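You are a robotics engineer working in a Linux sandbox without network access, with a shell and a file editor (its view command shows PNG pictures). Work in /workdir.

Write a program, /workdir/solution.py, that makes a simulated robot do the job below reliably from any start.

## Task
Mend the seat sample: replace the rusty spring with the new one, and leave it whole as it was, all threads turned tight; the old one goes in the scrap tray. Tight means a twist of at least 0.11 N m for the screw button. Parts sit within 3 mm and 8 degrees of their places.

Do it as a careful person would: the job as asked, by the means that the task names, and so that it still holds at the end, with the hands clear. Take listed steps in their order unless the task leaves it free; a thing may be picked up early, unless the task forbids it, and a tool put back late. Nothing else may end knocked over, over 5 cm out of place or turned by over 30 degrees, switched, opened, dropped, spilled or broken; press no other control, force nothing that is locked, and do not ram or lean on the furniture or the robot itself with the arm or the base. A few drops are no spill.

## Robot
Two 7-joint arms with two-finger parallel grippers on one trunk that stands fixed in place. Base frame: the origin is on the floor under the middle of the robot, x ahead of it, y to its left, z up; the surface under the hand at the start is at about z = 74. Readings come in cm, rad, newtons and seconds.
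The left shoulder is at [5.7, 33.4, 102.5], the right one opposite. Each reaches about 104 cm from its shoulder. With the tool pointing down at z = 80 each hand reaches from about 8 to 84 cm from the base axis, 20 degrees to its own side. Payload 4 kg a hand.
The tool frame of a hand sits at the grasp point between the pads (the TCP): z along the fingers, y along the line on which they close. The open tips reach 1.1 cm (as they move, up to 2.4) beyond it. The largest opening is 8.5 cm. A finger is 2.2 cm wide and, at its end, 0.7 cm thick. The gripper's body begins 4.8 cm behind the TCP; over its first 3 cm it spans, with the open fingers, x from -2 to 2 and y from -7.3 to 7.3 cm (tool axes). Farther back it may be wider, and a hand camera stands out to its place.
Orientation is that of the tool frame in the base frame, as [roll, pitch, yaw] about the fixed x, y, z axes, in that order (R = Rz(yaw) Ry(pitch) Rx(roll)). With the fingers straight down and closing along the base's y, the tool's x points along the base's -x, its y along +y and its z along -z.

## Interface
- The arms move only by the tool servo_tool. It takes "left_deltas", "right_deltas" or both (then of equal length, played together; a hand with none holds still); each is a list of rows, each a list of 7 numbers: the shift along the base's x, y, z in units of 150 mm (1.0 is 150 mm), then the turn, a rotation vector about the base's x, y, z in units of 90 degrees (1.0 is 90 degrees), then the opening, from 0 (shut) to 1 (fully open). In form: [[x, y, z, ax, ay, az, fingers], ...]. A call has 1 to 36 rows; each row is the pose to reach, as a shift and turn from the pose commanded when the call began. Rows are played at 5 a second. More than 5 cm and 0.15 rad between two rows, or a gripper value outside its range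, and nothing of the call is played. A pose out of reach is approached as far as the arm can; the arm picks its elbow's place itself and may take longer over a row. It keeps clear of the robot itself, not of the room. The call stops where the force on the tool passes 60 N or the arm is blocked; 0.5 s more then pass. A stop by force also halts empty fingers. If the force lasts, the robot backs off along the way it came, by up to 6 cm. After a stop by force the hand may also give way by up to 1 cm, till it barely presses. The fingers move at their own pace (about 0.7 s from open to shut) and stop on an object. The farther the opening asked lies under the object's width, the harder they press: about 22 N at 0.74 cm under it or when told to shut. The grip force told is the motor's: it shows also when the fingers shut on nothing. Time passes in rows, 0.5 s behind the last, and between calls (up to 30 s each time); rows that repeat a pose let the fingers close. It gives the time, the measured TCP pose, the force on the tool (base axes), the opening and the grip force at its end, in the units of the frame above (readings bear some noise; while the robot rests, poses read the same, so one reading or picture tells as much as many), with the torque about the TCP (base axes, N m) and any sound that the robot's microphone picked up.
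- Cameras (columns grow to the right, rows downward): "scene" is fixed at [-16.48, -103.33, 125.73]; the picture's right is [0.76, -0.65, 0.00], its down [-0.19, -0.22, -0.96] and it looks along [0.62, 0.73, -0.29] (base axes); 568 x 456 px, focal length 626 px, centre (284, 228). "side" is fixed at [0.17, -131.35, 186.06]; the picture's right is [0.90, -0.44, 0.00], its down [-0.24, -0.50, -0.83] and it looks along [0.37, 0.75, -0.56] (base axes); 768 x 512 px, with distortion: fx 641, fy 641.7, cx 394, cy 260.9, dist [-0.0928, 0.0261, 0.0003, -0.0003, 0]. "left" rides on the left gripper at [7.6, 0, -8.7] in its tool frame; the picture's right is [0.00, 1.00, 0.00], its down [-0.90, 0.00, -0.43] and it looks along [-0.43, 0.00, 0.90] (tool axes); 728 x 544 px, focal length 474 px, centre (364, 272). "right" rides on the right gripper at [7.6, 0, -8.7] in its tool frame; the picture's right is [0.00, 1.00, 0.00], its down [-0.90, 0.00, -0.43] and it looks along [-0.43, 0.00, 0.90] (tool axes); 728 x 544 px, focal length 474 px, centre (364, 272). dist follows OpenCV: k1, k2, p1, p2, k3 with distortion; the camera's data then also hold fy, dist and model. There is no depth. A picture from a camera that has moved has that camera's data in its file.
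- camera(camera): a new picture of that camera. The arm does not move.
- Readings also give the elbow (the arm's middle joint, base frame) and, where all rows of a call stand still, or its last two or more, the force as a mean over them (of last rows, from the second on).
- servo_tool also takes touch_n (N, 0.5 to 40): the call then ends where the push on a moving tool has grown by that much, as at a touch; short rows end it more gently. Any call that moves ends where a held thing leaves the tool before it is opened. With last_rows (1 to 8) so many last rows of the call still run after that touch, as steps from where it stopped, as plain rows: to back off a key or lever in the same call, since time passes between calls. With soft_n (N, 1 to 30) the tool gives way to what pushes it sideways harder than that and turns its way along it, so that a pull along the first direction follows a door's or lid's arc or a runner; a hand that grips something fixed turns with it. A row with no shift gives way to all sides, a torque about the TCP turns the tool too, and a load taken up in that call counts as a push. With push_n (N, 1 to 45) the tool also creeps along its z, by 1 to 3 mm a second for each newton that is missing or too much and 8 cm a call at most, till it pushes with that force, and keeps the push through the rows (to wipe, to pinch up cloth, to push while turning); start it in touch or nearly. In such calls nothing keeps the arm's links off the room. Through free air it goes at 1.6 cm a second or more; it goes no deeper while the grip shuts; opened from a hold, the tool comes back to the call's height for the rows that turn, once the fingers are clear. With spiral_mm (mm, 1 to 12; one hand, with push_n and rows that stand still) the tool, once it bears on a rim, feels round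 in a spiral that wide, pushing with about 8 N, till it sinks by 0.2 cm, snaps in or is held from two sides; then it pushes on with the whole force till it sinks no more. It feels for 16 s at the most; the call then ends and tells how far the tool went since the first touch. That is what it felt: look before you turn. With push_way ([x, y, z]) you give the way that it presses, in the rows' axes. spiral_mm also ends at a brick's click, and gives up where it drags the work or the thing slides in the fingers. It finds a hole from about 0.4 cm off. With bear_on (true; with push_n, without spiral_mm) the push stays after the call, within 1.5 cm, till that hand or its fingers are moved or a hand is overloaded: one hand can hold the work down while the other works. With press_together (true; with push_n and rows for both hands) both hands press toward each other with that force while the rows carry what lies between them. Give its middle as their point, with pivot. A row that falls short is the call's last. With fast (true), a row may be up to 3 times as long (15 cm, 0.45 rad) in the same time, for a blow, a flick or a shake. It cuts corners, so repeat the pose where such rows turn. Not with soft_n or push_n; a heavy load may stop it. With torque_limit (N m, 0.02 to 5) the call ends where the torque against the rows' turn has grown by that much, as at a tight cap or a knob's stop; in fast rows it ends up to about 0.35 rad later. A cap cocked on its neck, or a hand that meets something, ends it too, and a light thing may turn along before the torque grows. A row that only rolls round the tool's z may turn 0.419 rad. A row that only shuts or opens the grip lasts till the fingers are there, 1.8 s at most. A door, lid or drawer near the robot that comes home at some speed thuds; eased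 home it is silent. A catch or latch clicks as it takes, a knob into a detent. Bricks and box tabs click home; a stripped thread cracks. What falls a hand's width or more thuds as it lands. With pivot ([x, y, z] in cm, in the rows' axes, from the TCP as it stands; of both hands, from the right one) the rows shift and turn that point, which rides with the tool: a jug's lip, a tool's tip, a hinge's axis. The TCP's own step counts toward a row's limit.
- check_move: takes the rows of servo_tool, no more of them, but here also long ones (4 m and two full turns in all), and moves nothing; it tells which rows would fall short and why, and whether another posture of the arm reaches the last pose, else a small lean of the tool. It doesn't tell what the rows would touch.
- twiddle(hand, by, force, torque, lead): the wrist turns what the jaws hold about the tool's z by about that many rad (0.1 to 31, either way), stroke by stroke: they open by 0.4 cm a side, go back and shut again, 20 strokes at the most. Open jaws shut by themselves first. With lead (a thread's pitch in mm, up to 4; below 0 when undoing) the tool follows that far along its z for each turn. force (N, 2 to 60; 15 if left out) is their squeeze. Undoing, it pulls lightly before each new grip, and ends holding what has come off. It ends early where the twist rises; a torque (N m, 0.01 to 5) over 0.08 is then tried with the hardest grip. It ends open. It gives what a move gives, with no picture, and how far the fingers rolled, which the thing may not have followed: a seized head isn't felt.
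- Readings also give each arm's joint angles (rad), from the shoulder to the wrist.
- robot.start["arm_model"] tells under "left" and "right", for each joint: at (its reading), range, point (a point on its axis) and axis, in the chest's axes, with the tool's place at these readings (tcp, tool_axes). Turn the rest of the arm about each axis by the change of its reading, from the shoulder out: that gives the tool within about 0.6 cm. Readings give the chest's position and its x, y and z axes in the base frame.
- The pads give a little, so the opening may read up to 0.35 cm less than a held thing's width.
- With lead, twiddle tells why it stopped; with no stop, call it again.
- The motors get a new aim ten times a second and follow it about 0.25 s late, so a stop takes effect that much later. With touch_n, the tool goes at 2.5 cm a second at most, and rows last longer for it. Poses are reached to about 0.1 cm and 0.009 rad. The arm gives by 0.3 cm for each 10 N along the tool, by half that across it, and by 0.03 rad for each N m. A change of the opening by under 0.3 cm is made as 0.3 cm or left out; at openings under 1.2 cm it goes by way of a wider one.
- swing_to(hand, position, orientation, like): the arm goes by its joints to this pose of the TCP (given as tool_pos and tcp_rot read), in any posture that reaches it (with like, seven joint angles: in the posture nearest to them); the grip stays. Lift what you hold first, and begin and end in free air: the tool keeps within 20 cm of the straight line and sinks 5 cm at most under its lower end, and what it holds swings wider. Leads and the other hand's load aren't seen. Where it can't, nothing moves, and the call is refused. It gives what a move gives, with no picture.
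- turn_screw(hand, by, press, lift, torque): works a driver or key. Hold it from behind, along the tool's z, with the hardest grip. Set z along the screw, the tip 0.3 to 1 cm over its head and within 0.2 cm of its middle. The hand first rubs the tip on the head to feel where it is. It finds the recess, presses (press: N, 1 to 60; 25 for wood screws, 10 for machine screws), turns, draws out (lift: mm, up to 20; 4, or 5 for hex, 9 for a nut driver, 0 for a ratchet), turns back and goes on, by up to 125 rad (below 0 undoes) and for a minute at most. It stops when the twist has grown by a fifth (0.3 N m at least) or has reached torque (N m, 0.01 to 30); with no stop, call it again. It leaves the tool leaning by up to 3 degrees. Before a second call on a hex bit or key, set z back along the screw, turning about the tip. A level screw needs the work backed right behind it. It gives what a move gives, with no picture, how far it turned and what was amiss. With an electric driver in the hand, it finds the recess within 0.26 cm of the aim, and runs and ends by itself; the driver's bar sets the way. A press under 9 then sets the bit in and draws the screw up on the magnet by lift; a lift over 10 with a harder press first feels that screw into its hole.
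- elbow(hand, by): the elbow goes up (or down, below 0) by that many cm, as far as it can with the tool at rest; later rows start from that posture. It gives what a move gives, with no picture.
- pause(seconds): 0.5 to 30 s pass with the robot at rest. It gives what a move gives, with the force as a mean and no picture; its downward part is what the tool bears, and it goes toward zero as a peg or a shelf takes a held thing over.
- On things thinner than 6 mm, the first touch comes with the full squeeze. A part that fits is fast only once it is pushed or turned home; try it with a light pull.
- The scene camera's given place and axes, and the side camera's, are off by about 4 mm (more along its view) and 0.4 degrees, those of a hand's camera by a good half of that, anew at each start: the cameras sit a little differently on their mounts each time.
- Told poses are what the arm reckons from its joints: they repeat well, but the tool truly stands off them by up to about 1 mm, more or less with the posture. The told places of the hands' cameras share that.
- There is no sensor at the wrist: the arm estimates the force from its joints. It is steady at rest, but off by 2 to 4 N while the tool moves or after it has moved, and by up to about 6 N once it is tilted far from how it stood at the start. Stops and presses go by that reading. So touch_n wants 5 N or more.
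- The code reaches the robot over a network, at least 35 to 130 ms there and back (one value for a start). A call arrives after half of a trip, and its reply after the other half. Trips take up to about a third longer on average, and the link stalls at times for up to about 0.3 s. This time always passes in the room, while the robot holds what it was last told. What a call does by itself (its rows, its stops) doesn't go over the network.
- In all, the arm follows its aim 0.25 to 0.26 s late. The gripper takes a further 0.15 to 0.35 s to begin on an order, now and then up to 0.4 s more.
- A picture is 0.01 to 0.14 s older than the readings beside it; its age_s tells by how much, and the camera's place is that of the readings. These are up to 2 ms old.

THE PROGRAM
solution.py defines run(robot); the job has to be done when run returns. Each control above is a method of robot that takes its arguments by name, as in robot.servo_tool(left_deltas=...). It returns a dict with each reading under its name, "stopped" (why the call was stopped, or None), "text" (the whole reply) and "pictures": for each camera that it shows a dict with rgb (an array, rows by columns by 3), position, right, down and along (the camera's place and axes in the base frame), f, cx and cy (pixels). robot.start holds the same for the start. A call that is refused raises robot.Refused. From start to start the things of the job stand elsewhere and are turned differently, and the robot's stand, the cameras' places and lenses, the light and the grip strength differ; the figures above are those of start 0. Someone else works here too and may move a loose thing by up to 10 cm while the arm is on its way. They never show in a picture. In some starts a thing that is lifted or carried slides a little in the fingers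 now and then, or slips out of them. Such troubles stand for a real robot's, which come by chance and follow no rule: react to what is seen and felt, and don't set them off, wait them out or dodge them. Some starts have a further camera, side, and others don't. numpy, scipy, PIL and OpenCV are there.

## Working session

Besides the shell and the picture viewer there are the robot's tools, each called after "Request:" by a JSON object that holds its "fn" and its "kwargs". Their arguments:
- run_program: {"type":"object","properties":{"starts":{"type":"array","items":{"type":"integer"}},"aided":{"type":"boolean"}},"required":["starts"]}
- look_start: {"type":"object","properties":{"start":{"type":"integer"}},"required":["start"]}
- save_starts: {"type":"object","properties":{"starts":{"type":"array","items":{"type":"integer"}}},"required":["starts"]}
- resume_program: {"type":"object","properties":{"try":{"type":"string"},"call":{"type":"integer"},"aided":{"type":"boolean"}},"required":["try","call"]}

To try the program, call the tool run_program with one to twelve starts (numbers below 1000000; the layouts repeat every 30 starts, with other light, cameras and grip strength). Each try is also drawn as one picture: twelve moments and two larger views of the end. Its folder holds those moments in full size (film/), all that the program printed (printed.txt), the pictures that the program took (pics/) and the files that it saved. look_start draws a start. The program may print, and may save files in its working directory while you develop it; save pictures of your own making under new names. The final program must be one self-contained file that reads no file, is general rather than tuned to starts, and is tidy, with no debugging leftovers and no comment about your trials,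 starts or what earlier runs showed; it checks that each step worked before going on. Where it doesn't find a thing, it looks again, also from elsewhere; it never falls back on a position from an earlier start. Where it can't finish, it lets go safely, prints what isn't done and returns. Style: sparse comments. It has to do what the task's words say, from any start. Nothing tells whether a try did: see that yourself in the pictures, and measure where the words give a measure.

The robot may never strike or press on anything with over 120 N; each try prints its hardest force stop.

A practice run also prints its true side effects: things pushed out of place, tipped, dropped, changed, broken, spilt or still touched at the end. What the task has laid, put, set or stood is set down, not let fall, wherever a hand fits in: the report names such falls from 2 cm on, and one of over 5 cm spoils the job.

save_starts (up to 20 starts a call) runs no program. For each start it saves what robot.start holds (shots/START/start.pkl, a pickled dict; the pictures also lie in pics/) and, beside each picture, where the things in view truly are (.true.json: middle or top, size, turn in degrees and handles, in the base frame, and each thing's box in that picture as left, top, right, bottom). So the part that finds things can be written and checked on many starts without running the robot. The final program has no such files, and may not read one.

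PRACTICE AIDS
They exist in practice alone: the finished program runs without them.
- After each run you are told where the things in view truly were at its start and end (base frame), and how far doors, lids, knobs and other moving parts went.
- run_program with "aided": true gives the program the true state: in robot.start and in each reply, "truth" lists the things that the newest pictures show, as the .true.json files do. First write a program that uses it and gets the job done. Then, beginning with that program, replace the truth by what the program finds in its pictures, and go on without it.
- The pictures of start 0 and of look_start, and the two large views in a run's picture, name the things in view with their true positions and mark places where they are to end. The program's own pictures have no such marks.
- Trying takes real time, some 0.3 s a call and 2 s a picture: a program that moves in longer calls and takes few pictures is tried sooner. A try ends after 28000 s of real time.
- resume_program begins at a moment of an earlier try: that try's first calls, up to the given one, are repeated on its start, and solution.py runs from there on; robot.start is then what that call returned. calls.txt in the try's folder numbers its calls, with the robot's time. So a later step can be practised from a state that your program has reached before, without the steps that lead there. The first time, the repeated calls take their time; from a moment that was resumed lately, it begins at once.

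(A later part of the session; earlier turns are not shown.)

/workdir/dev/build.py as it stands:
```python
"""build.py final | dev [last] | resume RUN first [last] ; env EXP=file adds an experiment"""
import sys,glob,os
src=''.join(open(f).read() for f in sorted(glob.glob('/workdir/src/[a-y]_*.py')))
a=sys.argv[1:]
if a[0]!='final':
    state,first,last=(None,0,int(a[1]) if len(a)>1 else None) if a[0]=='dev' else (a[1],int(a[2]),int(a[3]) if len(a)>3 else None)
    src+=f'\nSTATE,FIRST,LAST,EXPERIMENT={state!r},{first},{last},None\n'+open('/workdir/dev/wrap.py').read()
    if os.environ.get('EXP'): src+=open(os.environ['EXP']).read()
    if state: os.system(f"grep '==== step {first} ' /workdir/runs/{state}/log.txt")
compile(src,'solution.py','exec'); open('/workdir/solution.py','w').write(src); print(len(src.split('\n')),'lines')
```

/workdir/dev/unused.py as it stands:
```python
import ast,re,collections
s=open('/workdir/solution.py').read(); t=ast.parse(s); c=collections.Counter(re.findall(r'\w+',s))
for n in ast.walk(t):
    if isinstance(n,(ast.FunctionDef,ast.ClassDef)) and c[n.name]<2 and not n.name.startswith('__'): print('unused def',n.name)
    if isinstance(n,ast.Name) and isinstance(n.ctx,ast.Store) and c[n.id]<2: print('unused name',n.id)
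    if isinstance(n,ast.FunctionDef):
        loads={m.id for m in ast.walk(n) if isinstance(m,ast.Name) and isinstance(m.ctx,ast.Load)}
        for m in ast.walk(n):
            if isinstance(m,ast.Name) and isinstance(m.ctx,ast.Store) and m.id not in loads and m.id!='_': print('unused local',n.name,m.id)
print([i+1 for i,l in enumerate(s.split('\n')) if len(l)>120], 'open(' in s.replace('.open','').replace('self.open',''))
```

Request:
{"fn": "run_program", "kwargs": {"starts": [138,137,139,143,122,124,129,130,127,131], "aided": true}}

```text
start 138: the program ran to its end; ended at 1334 s after 877 calls; force stops 0; side effects: none; picture: runs/035_start138/film.png
truly, at the start (base frame, cm): frame block middle [65.5, 21.3, 77.9], turned -90.0 degrees; frame block middle [65.5, -4.3, 77.9], turned -90.0 degrees; seat slat middle [65.5, 8.5, 80.1], turned -90.0 degrees; spring middle [65.5, 16.6, 83.2], turned -90.0 degrees; spring middle [52.1, 17.4, 77.0], turned 67.0 degrees; spring middle [65.5, 5.8, 83.2], turned -90.0 degrees; spring middle [65.5, 0.4, 83.2], turned -90.0 degrees; edge foam block middle [65.5, 21.3, 83.2], turned -90.0 degrees; edge foam block middle [65.5, -4.3, 83.2], turned -90.0 degrees; felt pad middle [65.5, 8.5, 86.8], turned -90.0 degrees; firm foam pad middle [65.5, 8.5, 88.3], turned -90.0 degrees; soft foam pad middle [65.5, 8.5, 90.0], turned -90.0 degrees; cover pad middle [65.5, 8.5, 91.7], turned -90.0 degrees; screw button middle [65.5, 21.3, 93.4], turned -90.0 degrees; screw button middle [65.5, -4.3, 93.4], turned -90.0 degrees; rusty spring middle [65.5, 11.2, 83.2], turned -90.0 degrees
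truly, at the end (base frame, cm): frame block middle [65.5, 21.3, 77.9], turned -90.0 degrees; frame block middle [65.5, -4.3, 77.9], turned -90.0 degrees; seat slat middle [65.5, 8.5, 80.1], turned -90.0 degrees; spring middle [65.5, 16.6, 83.2], turned -90.0 degrees; spring middle [52.1, 17.4, 77.0], turned 67.0 degrees; spring middle [65.5, 5.8, 83.2], turned -90.0 degrees; spring middle [65.5, 0.4, 83.2], turned -90.0 degrees; edge foam block middle [65.4, 21.3, 83.2], turned -90.0 degrees; edge foam block middle [65.4, -4.3, 83.2], turned -90.0 degrees; felt pad middle [65.4, 8.5, 86.8], turned -90.0 degrees; firm foam pad middle [75.2, 32.9, 78.3], turned 164.0 degrees; soft foam pad middle [75.2, 33.0, 76.6], turned 164.0 degrees; cover pad middle [75.0, 33.1, 74.9], turned 165.0 degrees; screw button middle [53.0, 27.1, 74.9], turned -144.0 degrees; screw button middle [66.0, -16.9, 74.9], turned -41.0 degrees; rusty spring middle [65.5, 11.2, 83.2], turned -90.0 degrees

start 137: the program ran to its end; ended at 1554 s after 1064 calls; force stops 0; side effects: none; picture: runs/035_start137/film.png
truly, at the start (base frame, cm): frame block middle [60.5, 21.3, 77.9], turned -90.0 degrees; frame block middle [60.5, -4.3, 77.9], turned -90.0 degrees; seat slat middle [60.5, 8.5, 80.1], turned -90.0 degrees; spring middle [60.5, 16.6, 83.2], turned -90.0 degrees; spring middle [50.0, 29.2, 77.0], turned 113.0 degrees; spring middle [60.5, 5.8, 83.2], turned -90.0 degrees; spring middle [60.5, 0.4, 83.2], turned -90.0 degrees; edge foam block middle [60.5, 21.3, 83.2], turned -90.0 degrees; edge foam block middle [60.5, -4.3, 83.2], turned -90.0 degrees; felt pad middle [60.5, 8.5, 86.8], turned -90.0 degrees; firm foam pad middle [60.5, 8.5,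 88.3], turned -90.0 degrees; soft foam pad middle [60.5, 8.5, 90.0], turned -90.0 degrees; cover pad middle [60.5, 8.5, 91.7], turned -90.0 degrees; screw button middle [60.5, 21.3, 93.4], turned -90.0 degrees; screw button middle [60.5, -4.3, 93.4], turned -90.0 degrees; rusty spring middle [60.5, 11.2, 83.2], turned -90.0 degrees
truly, at the end (base frame, cm): frame block middle [60.5, 21.3, 77.9], turned -90.0 degrees; frame block middle [60.5, -4.3, 77.9], turned -90.0 degrees; seat slat middle [60.5, 8.5, 80.1], turned -90.0 degrees; spring middle [60.5, 16.6, 83.2], turned -90.0 degrees; spring middle [50.0, 29.2, 77.0], turned 113.0 degrees; spring middle [60.5, 5.8, 83.2], turned -90.0 degrees; spring middle [60.5, 0.4, 83.2], turned -90.0 degrees; edge foam block middle [60.5, 21.3, 83.2], turned -90.0 degrees; edge foam block middle [60.4, -4.3, 83.2], turned -90.0 degrees; felt pad middle [60.5, 8.5, 86.8], turned -90.0 degrees; firm foam pad middle [47.2, 7.0, 78.3], turned -90.0 degrees; soft foam pad middle [47.1, 7.1, 76.6], turned -90.0 degrees; cover pad middle [47.0, 7.0, 74.9], turned -90.0 degrees; screw button middle [60.9, 34.0, 74.9], turned -1.0 degrees; screw button middle [61.9, -17.9, 74.9], turned -42.0 degrees; rusty spring middle [60.5, 11.2, 83.2], turned -90.0 degrees
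Trying to take off the firm foam pad: the firm foam pad sticks on the rods and slips in the fingers

start 139: the program ran to its end; ended at 1367 s after 877 calls; force stops 0; side effects: none; picture: runs/035_start139/film.png
truly, at the start (base frame, cm): frame block middle [60.5, 21.3, 77.9], turned -90.0 degrees; frame block middle [60.5, -4.3, 77.9], turned -90.0 degrees; seat slat middle [60.5, 8.5, 80.1], turned -90.0 degrees; spring middle [60.5, 16.6, 83.2], turned -90.0 degrees; spring middle [43.6, 19.3, 77.0], turned 129.0 degrees; spring middle [60.5, 5.8, 83.2], turned -90.0 degrees; spring middle [60.5, 0.4, 83.2], turned -90.0 degrees; edge foam block middle [60.5, 21.3, 83.2], turned -90.0 degrees; edge foam block middle [60.5, -4.3, 83.2], turned -90.0 degrees; felt pad middle [60.5, 8.5, 86.8], turned -90.0 degrees; firm foam pad middle [60.5, 8.5, 88.3], turned -90.0 degrees; soft foam pad middle [60.5, 8.5, 90.0], turned -90.0 degrees; cover pad middle [60.5, 8.5, 91.7], turned -90.0 degrees; screw button middle [60.5, 21.3, 93.4], turned -90.0 degrees; screw button middle [60.5, -4.3, 93.4], turned -90.0 degrees; rusty spring middle [60.5, 11.2, 83.2], turned -90.0 degrees
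truly, at the end (base frame, cm): frame block middle [60.5, 21.3, 77.9], turned -90.0 degrees; frame block middle [60.5, -4.3, 77.9], turned -90.0 degrees; seat slat middle [60.5, 8.5, 80.1], turned -90.0 degrees; spring middle [60.5, 16.6, 83.2], turned -90.0 degrees; spring middle [43.6, 19.3, 77.0], turned 129.0 degrees; spring middle [60.5, 5.8, 83.2], turned -90.0 degrees; spring middle [60.5, 0.4, 83.2], turned -90.0 degrees; edge foam block middle [60.5, 21.3, 83.2], turned -90.0 degrees; edge foam block middle [60.5, -4.3, 83.2], turned -90.0 degrees; felt pad middle [60.5, 8.4, 86.8], turned -90.0 degrees; firm foam pad middle [58.9, 34.9, 78.3], turned -180.0 degrees; soft foam pad middle [59.0, 34.9, 76.6], turned -180.0 degrees; cover pad middle [59.0, 34.9, 74.9], turned -180.0 degrees; screw button middle [74.0, 22.0, 74.9], turned -31.0 degrees; screw button middle [61.0, -16.9, 74.9], turned -42.0 degrees; rusty spring middle [60.5, 11.2, 83.2], turned -90.0 degrees

start 143: the program ran to its end; ended at 1306 s after 899 calls; force stops 0; side effects: none; picture: runs/035_start143/film.png
truly, at the start (base frame, cm): frame block middle [60.5, 21.3, 77.9], turned -90.0 degrees; frame block middle [60.5, -4.3, 77.9], turned -90.0 degrees; seat slat middle [60.5, 8.5, 80.1], turned -90.0 degrees; spring middle [60.5, 16.6, 83.2], turned -90.0 degrees; spring middle [57.8, 35.0, 77.0], turned 144.0 degrees; spring middle [60.5, 5.8, 83.2], turned -90.0 degrees; spring middle [60.5, 0.4, 83.2], turned -90.0 degrees; edge foam block middle [60.5, 21.3, 83.2], turned -90.0 degrees; edge foam block middle [60.5, -4.3, 83.2], turned -90.0 degrees; felt pad middle [60.5, 8.5, 86.8], turned -90.0 degrees; firm foam pad middle [60.5, 8.5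, 88.3], turned -90.0 degrees; soft foam pad middle [60.5, 8.5, 90.0], turned -90.0 degrees; cover pad middle [60.5, 8.5, 91.7], turned -90.0 degrees; screw button middle [60.5, 21.3, 93.4], turned -90.0 degrees; screw button middle [60.5, -4.3, 93.4], turned -90.0 degrees; rusty spring middle [60.5, 11.2, 83.2], turned -90.0 degrees
truly, at the end (base frame, cm): frame block middle [60.5, 21.3, 77.9], turned -90.0 degrees; frame block middle [60.5, -4.3, 77.9], turned -90.0 degrees; seat slat middle [60.5, 8.5, 80.1], turned -90.0 degrees; spring middle [60.5, 16.6, 83.2], turned -90.0 degrees; spring middle [57.8, 35.0, 77.0], turned 144.0 degrees; spring middle [60.5, 5.8, 83.2], turned -90.0 degrees; spring middle [60.5, 0.4, 83.2], turned -90.0 degrees; edge foam block middle [60.6, 21.3, 83.2], turned -90.0 degrees; edge foam block middle [60.4, -4.3, 83.2], turned -90.0 degrees; felt pad middle [60.5, 8.6, 86.8], turned -90.0 degrees; firm foam pad middle [46.9, 8.9, 78.3], turned -90.0 degrees; soft foam pad middle [47.0, 9.1, 76.6], turned -90.0 degrees; cover pad middle [47.0, 9.0, 74.9], turned -90.0 degrees; screw button middle [74.0, 17.0, 74.9], turned -32.0 degrees; screw button middle [62.0, -19.9, 74.9], turned -107.0 degrees; rusty spring middle [60.5, 11.2, 83.2], turned -90.0 degrees

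start 122: the program ran to its end; ended at 1551 s after 1042 calls; force stops 0; side effects: none; picture: runs/035_start122/film.png
truly, at the start (base frame, cm): frame block middle [55.5, 26.3, 77.9], turned -90.0 degrees; frame block middle [55.5, 0.7, 77.9], turned -90.0 degrees; seat slat middle [55.5, 13.5, 80.1], turned -90.0 degrees; spring middle [55.5, 21.6, 83.2], turned -90.0 degrees; spring middle [40.5, 35.1, 77.0], turned 51.0 degrees; spring middle [55.5, 10.8, 83.2], turned -90.0 degrees; spring middle [55.5, 5.4, 83.2], turned -90.0 degrees; edge foam block middle [55.5, 26.3, 83.2], turned -90.0 degrees; edge foam block middle [55.5, 0.7, 83.2], turned -90.0 degrees; felt pad middle [55.5, 13.5, 86.8], turned -90.0 degrees; firm foam pad middle [55.5, 13.5, 88.3], turned -90.0 degrees; soft foam pad middle [55.5, 13.5, 90.0], turned -90.0 degrees; cover pad middle [55.5, 13.5, 91.7], turned -90.0 degrees; screw button middle [55.5, 26.3, 93.4], turned -90.0 degrees; screw button middle [55.5, 0.7, 93.4], turned -90.0 degrees; rusty spring middle [55.5, 16.2, 83.2], turned -90.0 degrees
truly, at the end (base frame, cm): frame block middle [55.5, 26.3, 77.9], turned -90.0 degrees; frame block middle [55.5, 0.7, 77.9], turned -90.0 degrees; seat slat middle [55.5, 13.5, 80.1], turned -90.0 degrees; spring middle [55.5, 21.6, 83.2], turned -90.0 degrees; spring middle [40.5, 35.1, 77.0], turned 51.0 degrees; spring middle [55.5, 10.8, 83.2], turned -90.0 degrees; spring middle [55.5, 5.4, 83.2], turned -90.0 degrees; edge foam block middle [55.5, 26.3, 83.2], turned -90.0 degrees; edge foam block middle [55.5, 0.7, 83.2], turned -90.0 degrees; felt pad middle [55.5, 13.5, 86.8], turned -90.0 degrees; firm foam pad middle [42.2, 13.0, 78.3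], turned -89.0 degrees; soft foam pad middle [42.1, 12.9, 76.6], turned -89.0 degrees; cover pad middle [42.0, 13.0, 74.9], turned -90.0 degrees; screw button middle [55.0, 39.0, 74.9], turned -6.0 degrees; screw button middle [55.9, -12.0, 74.9], turned 48.0 degrees; rusty spring middle [55.5, 16.2, 83.2], turned -90.0 degrees

start 124: the program ran to its end; ended at 1426 s after 924 calls; force stops 0; side effects: none; picture: runs/035_start124/film.png
truly, at the start (base frame, cm): frame block middle [60.5, 21.3, 77.9], turned -90.0 degrees; frame block middle [60.5, -4.3, 77.9], turned -90.0 degrees; seat slat middle [60.5, 8.5, 80.1], turned -90.0 degrees; spring middle [60.5, 16.6, 83.2], turned -90.0 degrees; spring middle [53.8, 34.9, 77.0], turned -165.0 degrees; spring middle [60.5, 5.8, 83.2], turned -90.0 degrees; spring middle [60.5, 0.4, 83.2], turned -90.0 degrees; edge foam block middle [60.5, 21.3, 83.2], turned -90.0 degrees; edge foam block middle [60.5, -4.3, 83.2], turned -90.0 degrees; felt pad middle [60.5, 8.5, 86.8], turned -90.0 degrees; firm foam pad middle [60.5, 8.5, 88.3], turned -90.0 degrees; soft foam pad middle [60.5, 8.5, 90.0], turned -90.0 degrees; cover pad middle [60.5, 8.5, 91.7], turned -90.0 degrees; screw button middle [60.5, 21.3, 93.4], turned -90.0 degrees; screw button middle [60.5, -4.3, 93.4], turned -90.0 degrees; rusty spring middle [60.5, 11.2, 83.2], turned -90.0 degrees
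truly, at the end (base frame, cm): frame block middle [60.5, 21.3, 77.9], turned -90.0 degrees; frame block middle [60.5, -4.3, 77.9], turned -90.0 degrees; seat slat middle [60.5, 8.5, 80.1], turned -90.0 degrees; spring middle [60.5, 16.6, 83.2], turned -90.0 degrees; spring middle [53.8, 34.9, 77.0], turned -165.0 degrees; spring middle [60.5, 5.8, 83.2], turned -90.0 degrees; spring middle [60.5, 0.4, 83.2], turned -90.0 degrees; edge foam block middle [60.5, 21.3, 83.2], turned -90.0 degrees; edge foam block middle [60.6, -4.3, 83.2], turned -90.0 degrees; felt pad middle [60.5, 8.5, 89.9], turned -90.0 degrees; firm foam pad middle [47.1, 9.0, 78.3], turned -89.0 degrees; soft foam pad middle [47.0, 9.0, 76.6], turned -90.0 degrees; cover pad middle [47.0, 9.0, 74.9], turned -90.0 degrees; screw button middle [73.0, 27.1, 74.9], turned -2.0 degrees; screw button middle [60.9, -16.9, 74.9], turned -44.0 degrees; rusty spring middle [60.5, 11.2, 83.2], turned -90.0 degrees

start 129: the program ran to its end; ended at 1432 s after 928 calls; force stops 0; side effects: none; picture: runs/035_start129/film.png
truly, at the start (base frame, cm): frame block middle [60.5, 21.3, 77.9], turned -90.0 degrees; frame block middle [60.5, -4.3, 77.9], turned -90.0 degrees; seat slat middle [60.5, 8.5, 80.1], turned -90.0 degrees; spring middle [60.5, 16.6, 83.2], turned -90.0 degrees; spring middle [48.1, 7.4, 77.0], turned 60.0 degrees; spring middle [60.5, 5.8, 83.2], turned -90.0 degrees; spring middle [60.5, 0.4, 83.2], turned -90.0 degrees; edge foam block middle [60.5, 21.3, 83.2], turned -90.0 degrees; edge foam block middle [60.5, -4.3, 83.2], turned -90.0 degrees; felt pad middle [60.5, 8.5, 86.8], turned -90.0 degrees; firm foam pad middle [60.5, 8.5, 88.3],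 turned -90.0 degrees; soft foam pad middle [60.5, 8.5, 90.0], turned -90.0 degrees; cover pad middle [60.5, 8.5, 91.7], turned -90.0 degrees; screw button middle [60.5, 21.3, 93.4], turned -90.0 degrees; screw button middle [60.5, -4.3, 93.4], turned -90.0 degrees; rusty spring middle [60.5, 11.2, 83.2], turned -90.0 degrees
truly, at the end (base frame, cm): frame block middle [60.5, 21.3, 77.9], turned -90.0 degrees; frame block middle [60.5, -4.3, 77.9], turned -90.0 degrees; seat slat middle [60.5, 8.5, 80.1], turned -90.0 degrees; spring middle [60.5, 16.6, 83.2], turned -90.0 degrees; spring middle [48.1, 7.4, 77.0], turned 60.0 degrees; spring middle [60.5, 5.8, 83.2], turned -90.0 degrees; spring middle [60.5, 0.4, 83.2], turned -90.0 degrees; edge foam block middle [60.4, 21.3, 83.2], turned -90.0 degrees; edge foam block middle [60.5, -4.3, 83.2], turned -90.0 degrees; felt pad middle [60.5, 8.4, 86.8], turned -90.0 degrees; firm foam pad middle [74.1, 21.9, 78.3], turned -91.0 degrees; soft foam pad middle [74.1, 22.0, 76.6], turned -90.0 degrees; cover pad middle [74.0, 22.1, 74.9], turned -90.0 degrees; screw button middle [59.9, 34.0, 74.9], turned -2.0 degrees; screw button middle [60.9, -18.0, 74.9], turned -42.0 degrees; rusty spring middle [60.5, 11.2, 83.2], turned -90.0 degrees

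start 130: the program ran to its end; ended at 1541 s after 1011 calls; force stops 0; side effects: none; picture: runs/035_start130/film.png
truly, at the start (base frame, cm): frame block middle [65.5, 21.3, 77.9], turned -90.0 degrees; frame block middle [65.5, -4.3, 77.9], turned -90.0 degrees; seat slat middle [65.5, 8.5, 80.1], turned -90.0 degrees; spring middle [65.5, 16.6, 83.2], turned -90.0 degrees; spring middle [57.1, 37.0, 77.0], turned 124.0 degrees; spring middle [65.5, 5.8, 83.2], turned -90.0 degrees; spring middle [65.5, 0.4, 83.2], turned -90.0 degrees; edge foam block middle [65.5, 21.3, 83.2], turned -90.0 degrees; edge foam block middle [65.5, -4.3, 83.2], turned -90.0 degrees; felt pad middle [65.5, 8.5, 86.8], turned -90.0 degrees; firm foam pad middle [65.5, 8.5, 88.3], turned -90.0 degrees; soft foam pad middle [65.5, 8.5, 90.0], turned -90.0 degrees; cover pad middle [65.5, 8.5, 91.7], turned -90.0 degrees; screw button middle [65.5, 21.3, 93.4], turned -90.0 degrees; screw button middle [65.5, -4.3, 93.4], turned -90.0 degrees; rusty spring middle [65.5, 11.2, 83.2], turned -90.0 degrees
truly, at the end (base frame, cm): frame block middle [65.5, 21.3, 77.9], turned -90.0 degrees; frame block middle [65.5, -4.3, 77.9], turned -90.0 degrees; seat slat middle [65.5, 8.5, 80.1], turned -90.0 degrees; spring middle [65.5, 16.6, 83.2], turned -90.0 degrees; spring middle [57.1, 37.0, 77.0], turned 124.0 degrees; spring middle [65.5, 5.8, 83.2], turned -90.0 degrees; spring middle [65.5, 0.4, 83.2], turned -90.0 degrees; edge foam block middle [65.5, 21.3, 83.2], turned -90.0 degrees; edge foam block middle [65.5, -4.3, 83.2], turned -90.0 degrees; felt pad middle [65.5, 8.6, 86.8], turned -90.0 degrees; firm foam pad middle [52.0, 8.7, 78.3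], turned -91.0 degrees; soft foam pad middle [52.0, 8.9, 76.6], turned -90.0 degrees; cover pad middle [52.0, 9.0, 74.9], turned -90.0 degrees; screw button middle [69.0, 34.1, 74.9], turned -3.0 degrees; screw button middle [66.0, -23.0, 74.9], turned -42.0 degrees; rusty spring middle [65.5, 11.2, 83.2], turned -90.0 degrees

start 127: the program ran to its end; ended at 1425 s after 999 calls; force stops 0; side effects: none; picture: runs/035_start127/film.png
truly, at the start (base frame, cm): frame block middle [55.5, 31.3, 77.9], turned -90.0 degrees; frame block middle [55.5, 5.7, 77.9], turned -90.0 degrees; seat slat middle [55.5, 18.5, 80.1], turned -90.0 degrees; spring middle [55.5, 26.6, 83.2], turned -90.0 degrees; spring middle [57.6, 46.0, 77.0], turned 149.0 degrees; spring middle [55.5, 15.8, 83.2], turned -90.0 degrees; spring middle [55.5, 10.4, 83.2], turned -90.0 degrees; edge foam block middle [55.5, 31.3, 83.2], turned -90.0 degrees; edge foam block middle [55.5, 5.7, 83.2], turned -90.0 degrees; felt pad middle [55.5, 18.5, 86.8], turned -90.0 degrees; firm foam pad middle [55.5, 18.5, 88.3], turned -90.0 degrees; soft foam pad middle [55.5, 18.5, 90.0], turned -90.0 degrees; cover pad middle [55.5, 18.5, 91.7], turned -90.0 degrees; screw button middle [55.5, 31.3, 93.4], turned -90.0 degrees; screw button middle [55.5, 5.7, 93.4], turned -90.0 degrees; rusty spring middle [55.5, 21.2, 83.2], turned -90.0 degrees
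truly, at the end (base frame, cm): frame block middle [55.5, 31.3, 77.9], turned -90.0 degrees; frame block middle [55.5, 5.7, 77.9], turned -90.0 degrees; seat slat middle [55.5, 18.5, 80.1], turned -90.0 degrees; spring middle [55.5, 26.6, 83.2], turned -90.0 degrees; spring middle [57.6, 46.0, 77.0], turned 149.0 degrees; spring middle [55.5, 15.8, 83.2], turned -90.0 degrees; spring middle [55.5, 10.4, 83.2], turned -90.0 degrees; edge foam block middle [55.5, 31.3, 83.2], turned -90.0 degrees; edge foam block middle [55.6, 5.7, 83.2], turned -90.0 degrees; felt pad middle [55.5, 18.5, 86.8], turned -90.0 degrees; firm foam pad middle [42.1, 18.9, 78.3], turned -90.0 degrees; soft foam pad middle [42.1, 19.0, 76.6], turned -90.0 degrees; cover pad middle [42.1, 19.0, 74.9], turned -90.0 degrees; screw button middle [48.0, 45.0, 74.9], turned -13.0 degrees; screw button middle [57.0, -9.9, 74.9], turned -16.0 degrees; rusty spring middle [55.5, 21.2, 83.2], turned -90.0 degrees
Trying to put back the felt pad: the felt pad sticks on the rods and slips in the fingers

start 131: the program ran to its end; ended at 1359 s after 912 calls; force stops 0; side effects: none; picture: runs/035_start131/film.png
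truly, at the start (base frame, cm): frame block middle [60.5, 26.3, 77.9], turned -90.0 degrees; frame block middle [60.5, 0.7, 77.9], turned -90.0 degrees; seat slat middle [60.5, 13.5, 80.1], turned -90.0 degrees; spring middle [60.5, 21.6, 83.2], turned -90.0 degrees; spring middle [43.9, 27.8, 77.0], turned 84.0 degrees; spring middle [60.5, 10.8, 83.2], turned -90.0 degrees; spring middle [60.5, 5.4, 83.2], turned -90.0 degrees; edge foam block middle [60.5, 26.3, 83.2], turned -90.0 degrees; edge foam block middle [60.5, 0.7, 83.2], turned -90.0 degrees; felt pad middle [60.5, 13.5, 86.8], turned -90.0 degrees; firm foam pad middle [60.5, 13.5, 88.3], turned -90.0 degrees; soft foam pad middle [60.5, 13.5, 90.0], turned -90.0 degrees; cover pad middle [60.5, 13.5, 91.7], turned -90.0 degrees; screw button middle [60.5, 26.3, 93.4], turned -90.0 degrees; screw button middle [60.5, 0.7, 93.4], turned -90.0 degrees; rusty spring middle [60.5, 16.2, 83.2], turned -90.0 degrees
truly, at the end (base frame, cm): frame block middle [60.5, 26.3, 77.9], turned -90.0 degrees; frame block middle [60.5, 0.7, 77.9], turned -90.0 degrees; seat slat middle [60.5, 13.5, 80.1], turned -90.0 degrees; spring middle [60.5, 21.6, 83.2], turned -90.0 degrees; spring middle [43.9, 27.8, 77.0], turned 84.0 degrees; spring middle [60.5, 10.8, 83.2], turned -90.0 degrees; spring middle [60.5, 5.4, 83.2], turned -90.0 degrees; edge foam block middle [60.4, 26.3, 83.2], turned -90.0 degrees; edge foam block middle [60.4, 0.7, 83.2], turned -90.0 degrees; felt pad middle [60.5, 13.5, 86.8], turned -90.0 degrees; firm foam pad middle [47.1, 11.8, 78.3], turned -105.0 degrees; soft foam pad middle [47.0, 11.9, 76.6], turned -105.0 degrees; cover pad middle [47.0, 12.0, 74.9], turned -105.0 degrees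; screw button middle [56.0, 40.0, 74.9], turned -8.0 degrees; screw button middle [60.0, -12.0, 74.9], turned 46.0 degrees; rusty spring middle [60.5, 16.2, 83.2], turned -90.0 degrees
```

```bash
cd /workdir; grep -h '^CYCLE.* up ' runs/035_*/log.txt | awk '{print $5}' | sort | uniq -c; for m in 0 1 2; do echo mode $m; grep -h "^CYCLE .... $m dn" runs/035_*/log.txt | awk '{printf "%s:%s(%s k%s r%s z%s) ", $2,$5,$6,$7,$8,$10}'; echo; done; grep -h PRINT runs/035_*/log.txt | sort | uniq -c
```

```text
     88 ok
      2 stuck
mode 0
soft:ok(-0.16 k2 r0 z15.4) firm:ok(-0.18 k1 r0 z13.7) felt:stuck(+0.21 k0 r3 z19.4) soft:ok(-0.14 k2 r1 z15.7) firm:ok(-0.20 k2 r1 z13.7) felt:ok(+0.20 k4 r0 z12.4) soft:ok(-0.13 k1 r0 z15.7) firm:stuck(-0.16 k1 r2 z18.1) felt:ok(-0.21 k4 r0 z12.5) soft:ok(-0.13 k2 r0 z15.6) firm:ok(-0.11 k2 r0 z13.7) soft:ok(+0.11 k2 r0 z15.6) firm:ok(+0.17 k1 r0 z13.8) felt:stuck(-0.13 k4 r0 z18.2) soft:ok(-0.17 k1 r0 z15.6) firm:stuck(+0.18 k0 r2 z19.3) felt:ok(-0.19 k1 r1 z12.6) soft:ok(+0.21 k1 r1 z15.5) firm:ok(-0.20 k1 r0 z13.7) felt:stuck(-0.14 k4 r0 z18.2) soft:ok(+0.14 k1 r0 z15.7) firm:ok(+0.18 k1 r0 z14.1) felt:ok(+0.21 k4 r0 z12.5) soft:ok(-0.18 k1 r2 z15.5) firm:ok(+0.12 k1 r0 z13.7) felt:ok(-0.11 k1 r0 z12.6) soft:ok(-0.17 k1 r1 z15.6) firm:ok(+0.13 k1 r0 z14.0) felt:ok(-0.16 k1 r0 z12.7) 
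mode 1
soft:stuck(+0.20 k1 r1 z16.0) firm:ok(-0.10 k1 r0 z13.8) felt:stuck(-0.22 k0 r1 z19.3) soft:ok(-0.12 k1 r0 z15.5) firm:ok(-0.20 k1 r1 z13.7) felt:stuck(-0.22 k4 r2 z17.9) soft:ok(+0.12 k1 r1 z15.7) firm:ok(+0.19 k2 r0 z13.8) felt:stuck(-0.21 k1 r2 z18.4) soft:ok(-0.17 k1 r0 z15.6) firm:ok(-0.14 k1 r1 z13.7) felt:ok(-0.17 k4 r4 z12.7) soft:ok(+0.17 k1 r0 z15.5) firm:ok(-0.11 k1 r0 z13.7) felt:stuck(-0.20 k4 r0 z18.2) soft:ok(-0.11 k1 r0 z15.6) firm:ok(+0.22 k2 r0 z13.7) felt:ok(+0.13 k1 r3 z12.6) soft:ok(-0.14 k1 r0 z15.6) firm:stuck(-0.21 k0 r1 z19.3) felt:ok(+0.18 k4 r3 z12.5) firm:ok(+0.19 k1 r4 z14.0) felt:ok(-0.14 k1 r0 z12.5) soft:ok(-0.11 k1 r0 z15.5) firm:ok(-0.12 k1 r0 z13.6) felt:ok(+0.19 k1 r1 z12.5) soft:ok(-0.16 k1 r0 z15.6) firm:ok(-0.13 k2 r0 z13.7) felt:ok(+0.12 k3 r1 z12.6) 
mode 2
soft:ok(-0.17 k1 r0 z15.5) firm:ok(-0.15 k1 r0 z13.7) felt:stuck(-0.22 k0 r3 z19.4) soft:ok(-0.17 k1 r0 z15.6) firm:ok(+0.12 k1 r1 z13.7) felt:stuck(+0.16 k4 r0 z18.2) soft:ok(+0.16 k1 r0 z15.5) firm:stuck(-0.22 k0 r1 z19.3) felt:stuck(-0.21 k0 r4 z19.3) soft:ok(+0.17 k1 r0 z15.5) firm:ok(-0.17 k1 r0 z13.7) felt:stuck(+0.22 k4 r0 z18.1) soft:ok(-0.13 k1 r0 z15.7) firm:ok(+0.17 k1 r1 z13.7) felt:ok(-0.11 k1 r0 z12.7) soft:ok(+0.21 k1 r0 z15.6) firm:ok(+0.13 k1 r0 z13.8) felt:ok(+0.10 k2 r0 z12.4) soft:ok(+0.12 k1 r0 z15.5) firm:ok(-0.15 k2 r0 z13.8) felt:stuck(-0.18 k4 r0 z18.2) soft:ok(-0.15 k1 r0 z15.9) firm:ok(-0.14 k1 r0 z13.7) felt:ok(-0.11 k1 r0 z12.8) soft:ok(-0.17 k1 r2 z15.6) firm:ok(-0.14 k3 r0 z13.7) felt:ok(-0.11 k1 r0 z12.6) soft:ok(-0.20 k1 r0 z15.5) firm:stuck(+0.19 k0 r1 z19.3) felt:ok(+0.12 k1 r0 z12.5) 
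      1 PRINT Trying to put back the felt pad: the felt pad sticks on the rods and slips in the fingers
      1 PRINT Trying to take off the firm foam pad: the firm foam pad sticks on the rods and slips in the fingers
      9 PRINT the felt pad sticks on the rods
      4 PRINT the felt pad sticks on the rods and slips in the fingers
      5 PRINT the firm foam pad sticks on the rods and slips in the fingers
      2 PRINT the soft foam pad sticks on the rods and slips in the fingers
```

```bash
cd /workdir && cp dev/src_before_034/f_job.py src/f_job.py && python3 dev/e34.py && tail -75 runs/035_start124/log.txt | grep -v '^#[0-9]* pic' | cut -c1-200 | grep -vE 'fit_held' | tail -50
```

```text
     T felt pad (60.5, 8.8, 94.0) -90.0 0 93.4
     ease felt to 18.90 size 0.05 lag [0.29 0.53] slip 0.17 pitch -1.5 gf 5.2
#894[1359|2192] l n=8 d=[-0.04 -0.04  0.12] a=[ 0.01 -0.   -0.  ] o=4.7 {'touch_n': 12.0} -> [60.54  8.68 95.78] h=1.57 q7=-1.90 el=18 F=[0.9, 1.0, 3.7] Tz=0.02 w=4.93 gf=5.6 
     T felt pad (60.5, 8.7, 94.0) -90.0 0 93.4
     ease felt to 19.43 size 0.05 lag [-0.25 -0.  ] slip 0.15 pitch -2.2 gf 5.6
#896[1364|2200] l n=18 d=[-0.01 -0.02 -0.5 ] a=[ 0.01  0.   -0.  ] o=4.7 {'touch_n': 12.0} -> [60.53  8.67 95.7 ] h=1.57 q7=-1.90 el=18 F=[-1.2, 1.4, 9.3] Tz=-0.09 w=4.95 gf=6.5 
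     ease felt to 18.90 size 0.08 lag [0.29 0.52] slip 0.08 pitch -2.8 gf 6.5
#898[1366|2205] l n=8 d=[-0.02 -0.04  0.12] a=[0.01 0.   0.  ] o=4.7 {'touch_n': 12.0} -> [60.54  8.63 95.67] h=1.57 q7=-1.91 el=18 F=[0.3, -0.1, 8.1] Tz=-0.1 w=4.95 gf=5.9 
     ease felt to 19.42 size 0.05 lag [-0.23  0.  ] slip 0.04 pitch -3.1 gf 5.9
#900[1373|2216] l n=30 d=[-0.01 -0.01 -0.5 ] a=[0.01 0.   0.  ] o=4.7 {'touch_n': 12.0} -> [60.44  8.5  94.65] h=1.57 q7=-1.91 el=18 F=[1.3, -1.7, -1.7] Tz=-0.12 w=4.88 gf=4.8 
     T felt pad (60.4, 8.6, 93.1) -90.0 0 92.4
     ease felt to 18.90 size 0.12 lag [-0.52 -0.38] slip -0.13 pitch -3.4 gf 4.8
#902[1376|2222] l n=12 d=[ 0.07  0.11 -0.1 ] a=[ 0.01 -0.    0.  ] o=4.7 {'touch_n': 12.0} -> [60.45  8.51 94.66] h=1.57 q7=-1.91 el=18 F=[-0.7, -2.9, -0.4] Tz=-0.11 w=4.93 gf=5.4 
     ease felt to 18.35 size 0.05 lag [-0.01  0.15] slip -0.08 pitch -3.3 gf 5.4
#904[1384|2237] l n=36 d=[ 0.02  0.03 -0.59] a=[ 0. -0.  0.] o=4.7 {'touch_n': 12.0} -> [60.56  8.55 94.34] h=1.57 q7=-1.91 el=17 F=[-0.6, -3.5, 4.7] Tz=-0.03 w=4.95 gf=6.0 
     T felt pad (60.5, 8.6, 92.8) -90.0 0 92.2
     ease felt to 17.75 size 0.1 lag [0.24 0.46] slip -0.09 pitch -3.7 gf 6.0
#906[1387|2242] l n=8 d=[-0.05  0.05  0.21] a=[ 0.01 -0.    0.  ] o=4.7 {'touch_n': 12.0} -> [60.52  8.56 94.33] h=1.57 q7=-1.91 el=17 F=[2.9, -3.5, 1.1] Tz=-0.07 w=4.95 gf=6.1 
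     ease felt to 18.31 size 0.05 lag [-0.29 -0.1 ] slip -0.11 pitch -3.7 gf 6.1
#908[1394|2256] l n=36 d=[-0.    0.01 -0.52] a=[0. 0. 0.] o=4.7 {'touch_n': 12.0} -> [60.51  8.61 94.27] h=1.58 q7=-1.92 el=17 F=[-1.1, -3.1, 7.7] Tz=-0.07 w=4.95 gf=5.8 
     H felt pad [-0.1  -0.02  1.47] tilt 1 CHANGED
     T felt pad (60.5, 8.6, 92.8) -90.0 1 92.2
     ease felt to 17.75 size 0.12 lag [0.25 0.5 ] slip -0.18 pitch -4.2 gf 5.8
#910[1397|2261] l n=8 d=[ 0.   -0.02  0.23] a=[ 0.01  0.01 -0.  ] o=4.7 {'touch_n': 12.0} -> [60.54  8.6  94.27] h=1.57 q7=-1.92 el=17 F=[-0.3, -3.4, 3.9] Tz=-0.06 w=4.93 gf=5.6 
     ease felt to 18.35 size 0.05 lag [-0.34 -0.06] slip -0.21 pitch -4.7 gf 5.6
#912[1405|2275] l n=36 d=[-0.01  0.12 -0.56] a=[ 0.01 -0.   -0.  ] o=4.7 {'touch_n': 12.0} -> [60.51  8.71 94.04] h=1.57 q7=-1.92 el=17 F=[0.2, -2.5, 7.3] Tz=0.0 w=4.93 gf=6.0 
     ease felt to 17.75 size 0.11 lag [0.28 0.52] slip -0.44 pitch -5.3 gf 6.0
#914[1408|2281] l n=8 d=[ 0.   -0.01  0.34] a=[0.01 0.   0.  ] o=4.7 {'touch_n': 12.0} -> [60.51  8.69 94.02] h=1.57 q7=-1.93 el=17 F=[0.6, -2.5, 2.7] Tz=-0.03 w=4.93 gf=5.8 
     ease felt to 18.37 size 0.05 lag [-0.36 -0.12] slip -0.44 pitch -5.9 gf 5.8
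#916[1416|2295] l n=36 d=[ 0.   -0.29 -0.55] a=[ 0.01 -0.   -0.  ] o=4.7 {'touch_n': 12.0} -> [60.53  8.66 93.71] h=1.57 q7=-1.93 el=16 F=[-0.9, -0.6, 8.9] Tz=0.02 w=4.95 gf=6.6 
     H felt pad [-0.16 -0.03  0.9 ] tilt 1 CHANGED
     ease felt to 17.75 size 0.11 lag [0.23 0.51] slip -0.74 pitch -6.7 gf 6.6
#918[1418|2300] l n=8 d=[-0.02 -0.27  0.24] a=[ 0.01 -0.    0.  ] o=4.7 {'touch_n': 12.0} -> [60.48  8.42 93.27] h=1.57 q7=-1.94 el=16 F=[0.8, 2.8, -1.8] Tz=0.07 w=4.93 gf=5.2 
     T felt pad (60.5, 8.4, 92.4) -90.0 1 91.8
     ease felt to 18.36 size 0.05 lag [-0.75 -0.49] slip -0.79 pitch -7.4 gf 5.2
CYCLE felt 1 dn stuck -0.22 4 2 7.4 17.9
PRINT the felt pad sticks on the rods
==== step 9 put back the felt pad at call 919
#920[1420|2306] l n=9 d=[ 0.03 -0.04 -4.37] a=[ 0.01 -0.01 -0.  ] o=4.7 {'touch_n': 12.0} -> [60.49  8.51 90.81] h=1.57 q7=-1.95 el=15 F=[-0.2, 3.6, 2.6] Tz=-0.13 w=5.17 gf=14.1 STOP
     ~ stopped in row 8 (left hand): the force on the tool changed by as much as was asked; the commanded pose now lies on the row's line, as far along as the tool got
     H felt pad [-0.12  0.01  0.8 ] tilt 5 CHANGED
#921[1422|2308] l n=4 d=[ 0.02 -0.13 -1.91] a=[-0.  0. -0.] o=4.7 {'touch_n': 12.0} -> [60.5   8.51 90.71] h=1.57 q7=-1.95 el=15 F=[0.0, 3.7, 1.6] Tz=0.0 w=5.37 gf=20.9 STOP
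     ~ stopped in row 4 (left hand): the force on the tool changed by as much as was asked; the commanded pose now lies on the row's line, as far along as the tool got
#922[1423|2311] l n=16 d=[ 0.01 -0.13 -2.31] a=[-0.  0. -0.] o=4.7 {'touch_n': 6} -> [60.51  8.52 90.67] h=1.57 q7=-1.95 el=15 F=[-0.4, 3.8, 2.4] Tz=0.0 w=5.39 gf=22.1 STOP
     ~ stopped in row 5 (left hand): the force on the tool changed by as much as was asked; the commanded pose now lies on the row's line, as far along as the tool got
#923[1425|2314] l n=1 d=[0. 0. 0.] a=[0. 0. 0.] o=7.0  -> [60.5   8.51 90.66] h=1.57 q7=-1.95 el=15 F=[-0.1, 0.2, 0.3] Tz=-0.02 w=6.95 gf=0.0 
#924[1426|2314] l n=1 d=[0.  0.  2.2] a=[0. 0. 0.] o=7.0  -> [60.44  8.29 92.86] h=1.57 q7=-1.95 el=16 F=[-0.9, -0.6, -1.1] Tz=-0.16 w=6.95 gf=0.0 
END 924 1426.0 2314.077467441559
```

```bash
cd /workdir
python3 dev/build.py final && python3 dev/unused.py && python3 dev/mock.py 1 0 0 | tail -2 && diff dev/final_031.py solution.py; grep -n '#' solution.py | cut -c1-160; awk 'length>120' solution.py | wc -l; cp solution.py dev/final_036.py
```

```text
1807 lines
[] False
mock done 1204 1198
561,563c561,567
<         spread = (HELD, 0.1, 0.5, 0.005, 0.1, 0.02, 0.002)
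<         return fit([view], start, self.model, spread, (32,) + self.reaches, self.middle,
<                    min(1.0, (opening - 0.05) / self.width))
---
>         """The fingers keep it centred and straight, so only its slip and pitch are taken from the picture."""
>         found = fit([view], start, self.model, (HELD, 0.1, 0.5, 0.005, 0.1, 0.02, 0.002), (32,) + self.reaches,
>                     self.middle, min(1.0, (opening - 0.05) / self.width))
>         change = start.inverse() * found.pose
>         found.pose = start * (leaning(self.middle, turn_vector(change.R) * (0, 1, 0))
>                               + (change(self.middle) - self.middle) * UP)
>         return found
1009a1014,1016
> # Sizes and row counts of the wiggles to try in turn while a pad slides on the rods.
> WIGGLES = [(0.05, 12), (0.08, 18), (0.12, 30), (0.2, 36)]
> SHOULDER_WIGGLES = [(0.1, 36), (0.12, 36), (0.14, 36), (0.1, 36)]
1385c1392
<     def grasp(self, arm, part, tool):
---
>     def grasp(self, arm, part, tool, trim=True):
1394,1395c1401,1403
<             part.pose = found.pose
<             arm.go(part.pose * grip)
---
>             if trim:
>                 part.pose = found.pose
>                 arm.go(part.pose * grip)
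1443,1449c1451,1453
<         part = arm.load
<         if part in self.fitted:
<             pose = arm.pose * arm.hold
<             if part not in self.pads:
<                 self.settle(arm, pose)
<             elif hole_heights(pose).max() < self.height(ROD_SHOULDER - 0.3):
<                 self.settle(arm, self.seat(part))
---
>         if arm.load in self.fitted:
>             if arm.load in self.pads:
>                 self.back_out(arm.load)
1451c1455
<                 self.draw_off(part)
---
>                 self.settle(arm, arm.pose * arm.hold)
1648a1653,1660
>     def on_rods(self, ends, shift=(0, 0), sway=0.0):
>         """The pose of a pad whose holes are on the rods at these heights over the table."""
>         near, far = ends
>         return self.sample * upright((*shift, (near + far) / 2), sway) * pitched((far - near) / (2 * ROD_AT))
> 
>     def held_ends(self):
>         return hole_heights(self.left.pose * self.left.hold) - self.table.top
> 
1651,1659c1663,1667
<         arm, poses = self.left, []
<         start = hole_heights(arm.pose * arm.hold) - self.table.top
<         for t, (x, y, sway) in wiggle(count):
<             near, far = start + t * (level - start)
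<             pose = self.sample * upright((size * x, size * y, (near + far) / 2), 0.04 * size * sway)
<             poses.append(arm.tool_for(pose * Pose(R=turn((0, (far - near) / (2 * ROD_AT), 0)))))
<         arm.follow(poses, touch_n=GUARD)
<         arm.see_hold()
<         return hole_heights(arm.pose * arm.hold) - self.table.top
---
>         arm, start = self.left, self.held_ends()
>         arm.follow([arm.tool_for(self.on_rods(start + t * (level - start), (size * x, size * y), 0.04 * size * sway))
>                     for t, (x, y, sway) in wiggle(count)], touch_n=GUARD)
>         arm.check_hold()
>         return self.held_ends()
1661,1662c1669,1670
<     def slide(self, levels):
<         """Takes the held pad along the rods from level to level, and works it free where an end lags."""
---
>     def slide(self, levels, way):
>         """Takes the held pad up or down the rods level by level. Where an end lags, it goes back to that end."""
1665d1672
<             way = np.sign(self.height(level) - hole_heights(arm.pose * arm.hold).mean())
1667,1669c1674,1676
<             for size, count in [(0.1, 36), (0.12, 36), (0.14, 36), (0.1, 36)] if narrows else \
<                     [(0.0, 3), (0.07, 18), (0.12, 30), (0.2, 36)]:
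<                 if (way * (level - self.ease(level, size, count)) < 0.27).all():
---
>             for size, count in SHOULDER_WIGGLES if narrows else WIGGLES:
>                 lag = max(way * (level - self.ease(level, size, count)))
>                 if lag < (0.27 if narrows else 0.45):
1670a1678
>                 self.ease(max(level - way * lag + 0.1 * narrows, pad.level + 0.1), 0.05, 8)
1677,1681c1685,1686
<     def draw_off(self, pad):
<         """Lifts the pad off the rods' tips, levelling it first."""
<         for level in (ROD_SHOULDER + 0.4, ROD_TOP + 0.5):
<             if hole_heights(self.left.pose * self.left.hold).min() < self.height(level):
<                 self.ease(level, 0.05, 8)
---
>     def draw_off(self):
>         self.slide(stages(min(self.held_ends().min(), ROD_TOP + 0.6), ROD_TOP + 0.6), 1)
1683a1689,1700
>     def back_out(self, pad):
>         """Frees the hand of a pad that is on the rods: down to its seat, up and off, or else where it hangs."""
>         arm = self.left
>         try:
>             if self.held_ends().max() < ROD_SHOULDER - 0.3:
>                 self.settle(arm, self.seat(pad))
>             else:
>                 self.draw_off()
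>         finally:
>             if arm.load in self.fitted:
>                 self.settle(arm, arm.pose * arm.hold)
> 
1685,1686c1702,1703
<         self.grasp(self.left, pad, pad.pose * pointing_down(pad.grip, 0.0))
<         return hole_heights(pad.pose) - self.table.top
---
>         pad.pose = self.on_rods(hole_heights(pad.pose) - self.table.top)
>         self.grasp(self.left, pad, pad.pose * pointing_down(pad.grip, 0.0), trim=False)
1691,1692c1708,1709
<             self.slide(stages(self.grasp_on_rods(pad).mean(), ROD_TOP + 0.5))
<             self.lift(self.left)
---
>             self.grasp_on_rods(pad)
>             self.draw_off()
1713c1730
<             levels = self.grasp_on_rods(pad)
---
>             self.grasp_on_rods(pad)
1716,1718c1733,1735
<             levels = np.full(2, ROD_TOP)
<         threading = [level for level in THREADING if level < levels.max() + 0.2]
<         level = threading[-1] if threading else levels.mean()
---
>         level = self.held_ends().max()
>         threading = [stage for stage in THREADING if stage < level + 0.2]
>         level = min([level] + threading)
1720c1737
<         self.slide(threading + (stages(level, lowest + 0.3) if level > lowest + 0.6 else []))
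---
>         self.slide(threading + (stages(level, lowest + 0.3) if level > lowest + 0.6 else []), -1)
127:# Colours as ranges of log(red/green), log(blue/green) and brightness, all relative to the table.
304:# Straight edges of the fully open finger on the tool's +y side.
570:# The sample, in a frame on the table under its middle.
1014:# Sizes and row counts of the wiggles to try in turn while a pad slides on the rods.
1017:# Places to look from: arm, shift from the sample along the base's x and y, height over the table, heading.
1094:    # Getting about
1111:    # Looking
1298:    # Planning
1376:    # Handling
1448:    # Recovering
1551:    # Buttons
1651:    # Pads
1743:    # Springs
0
```

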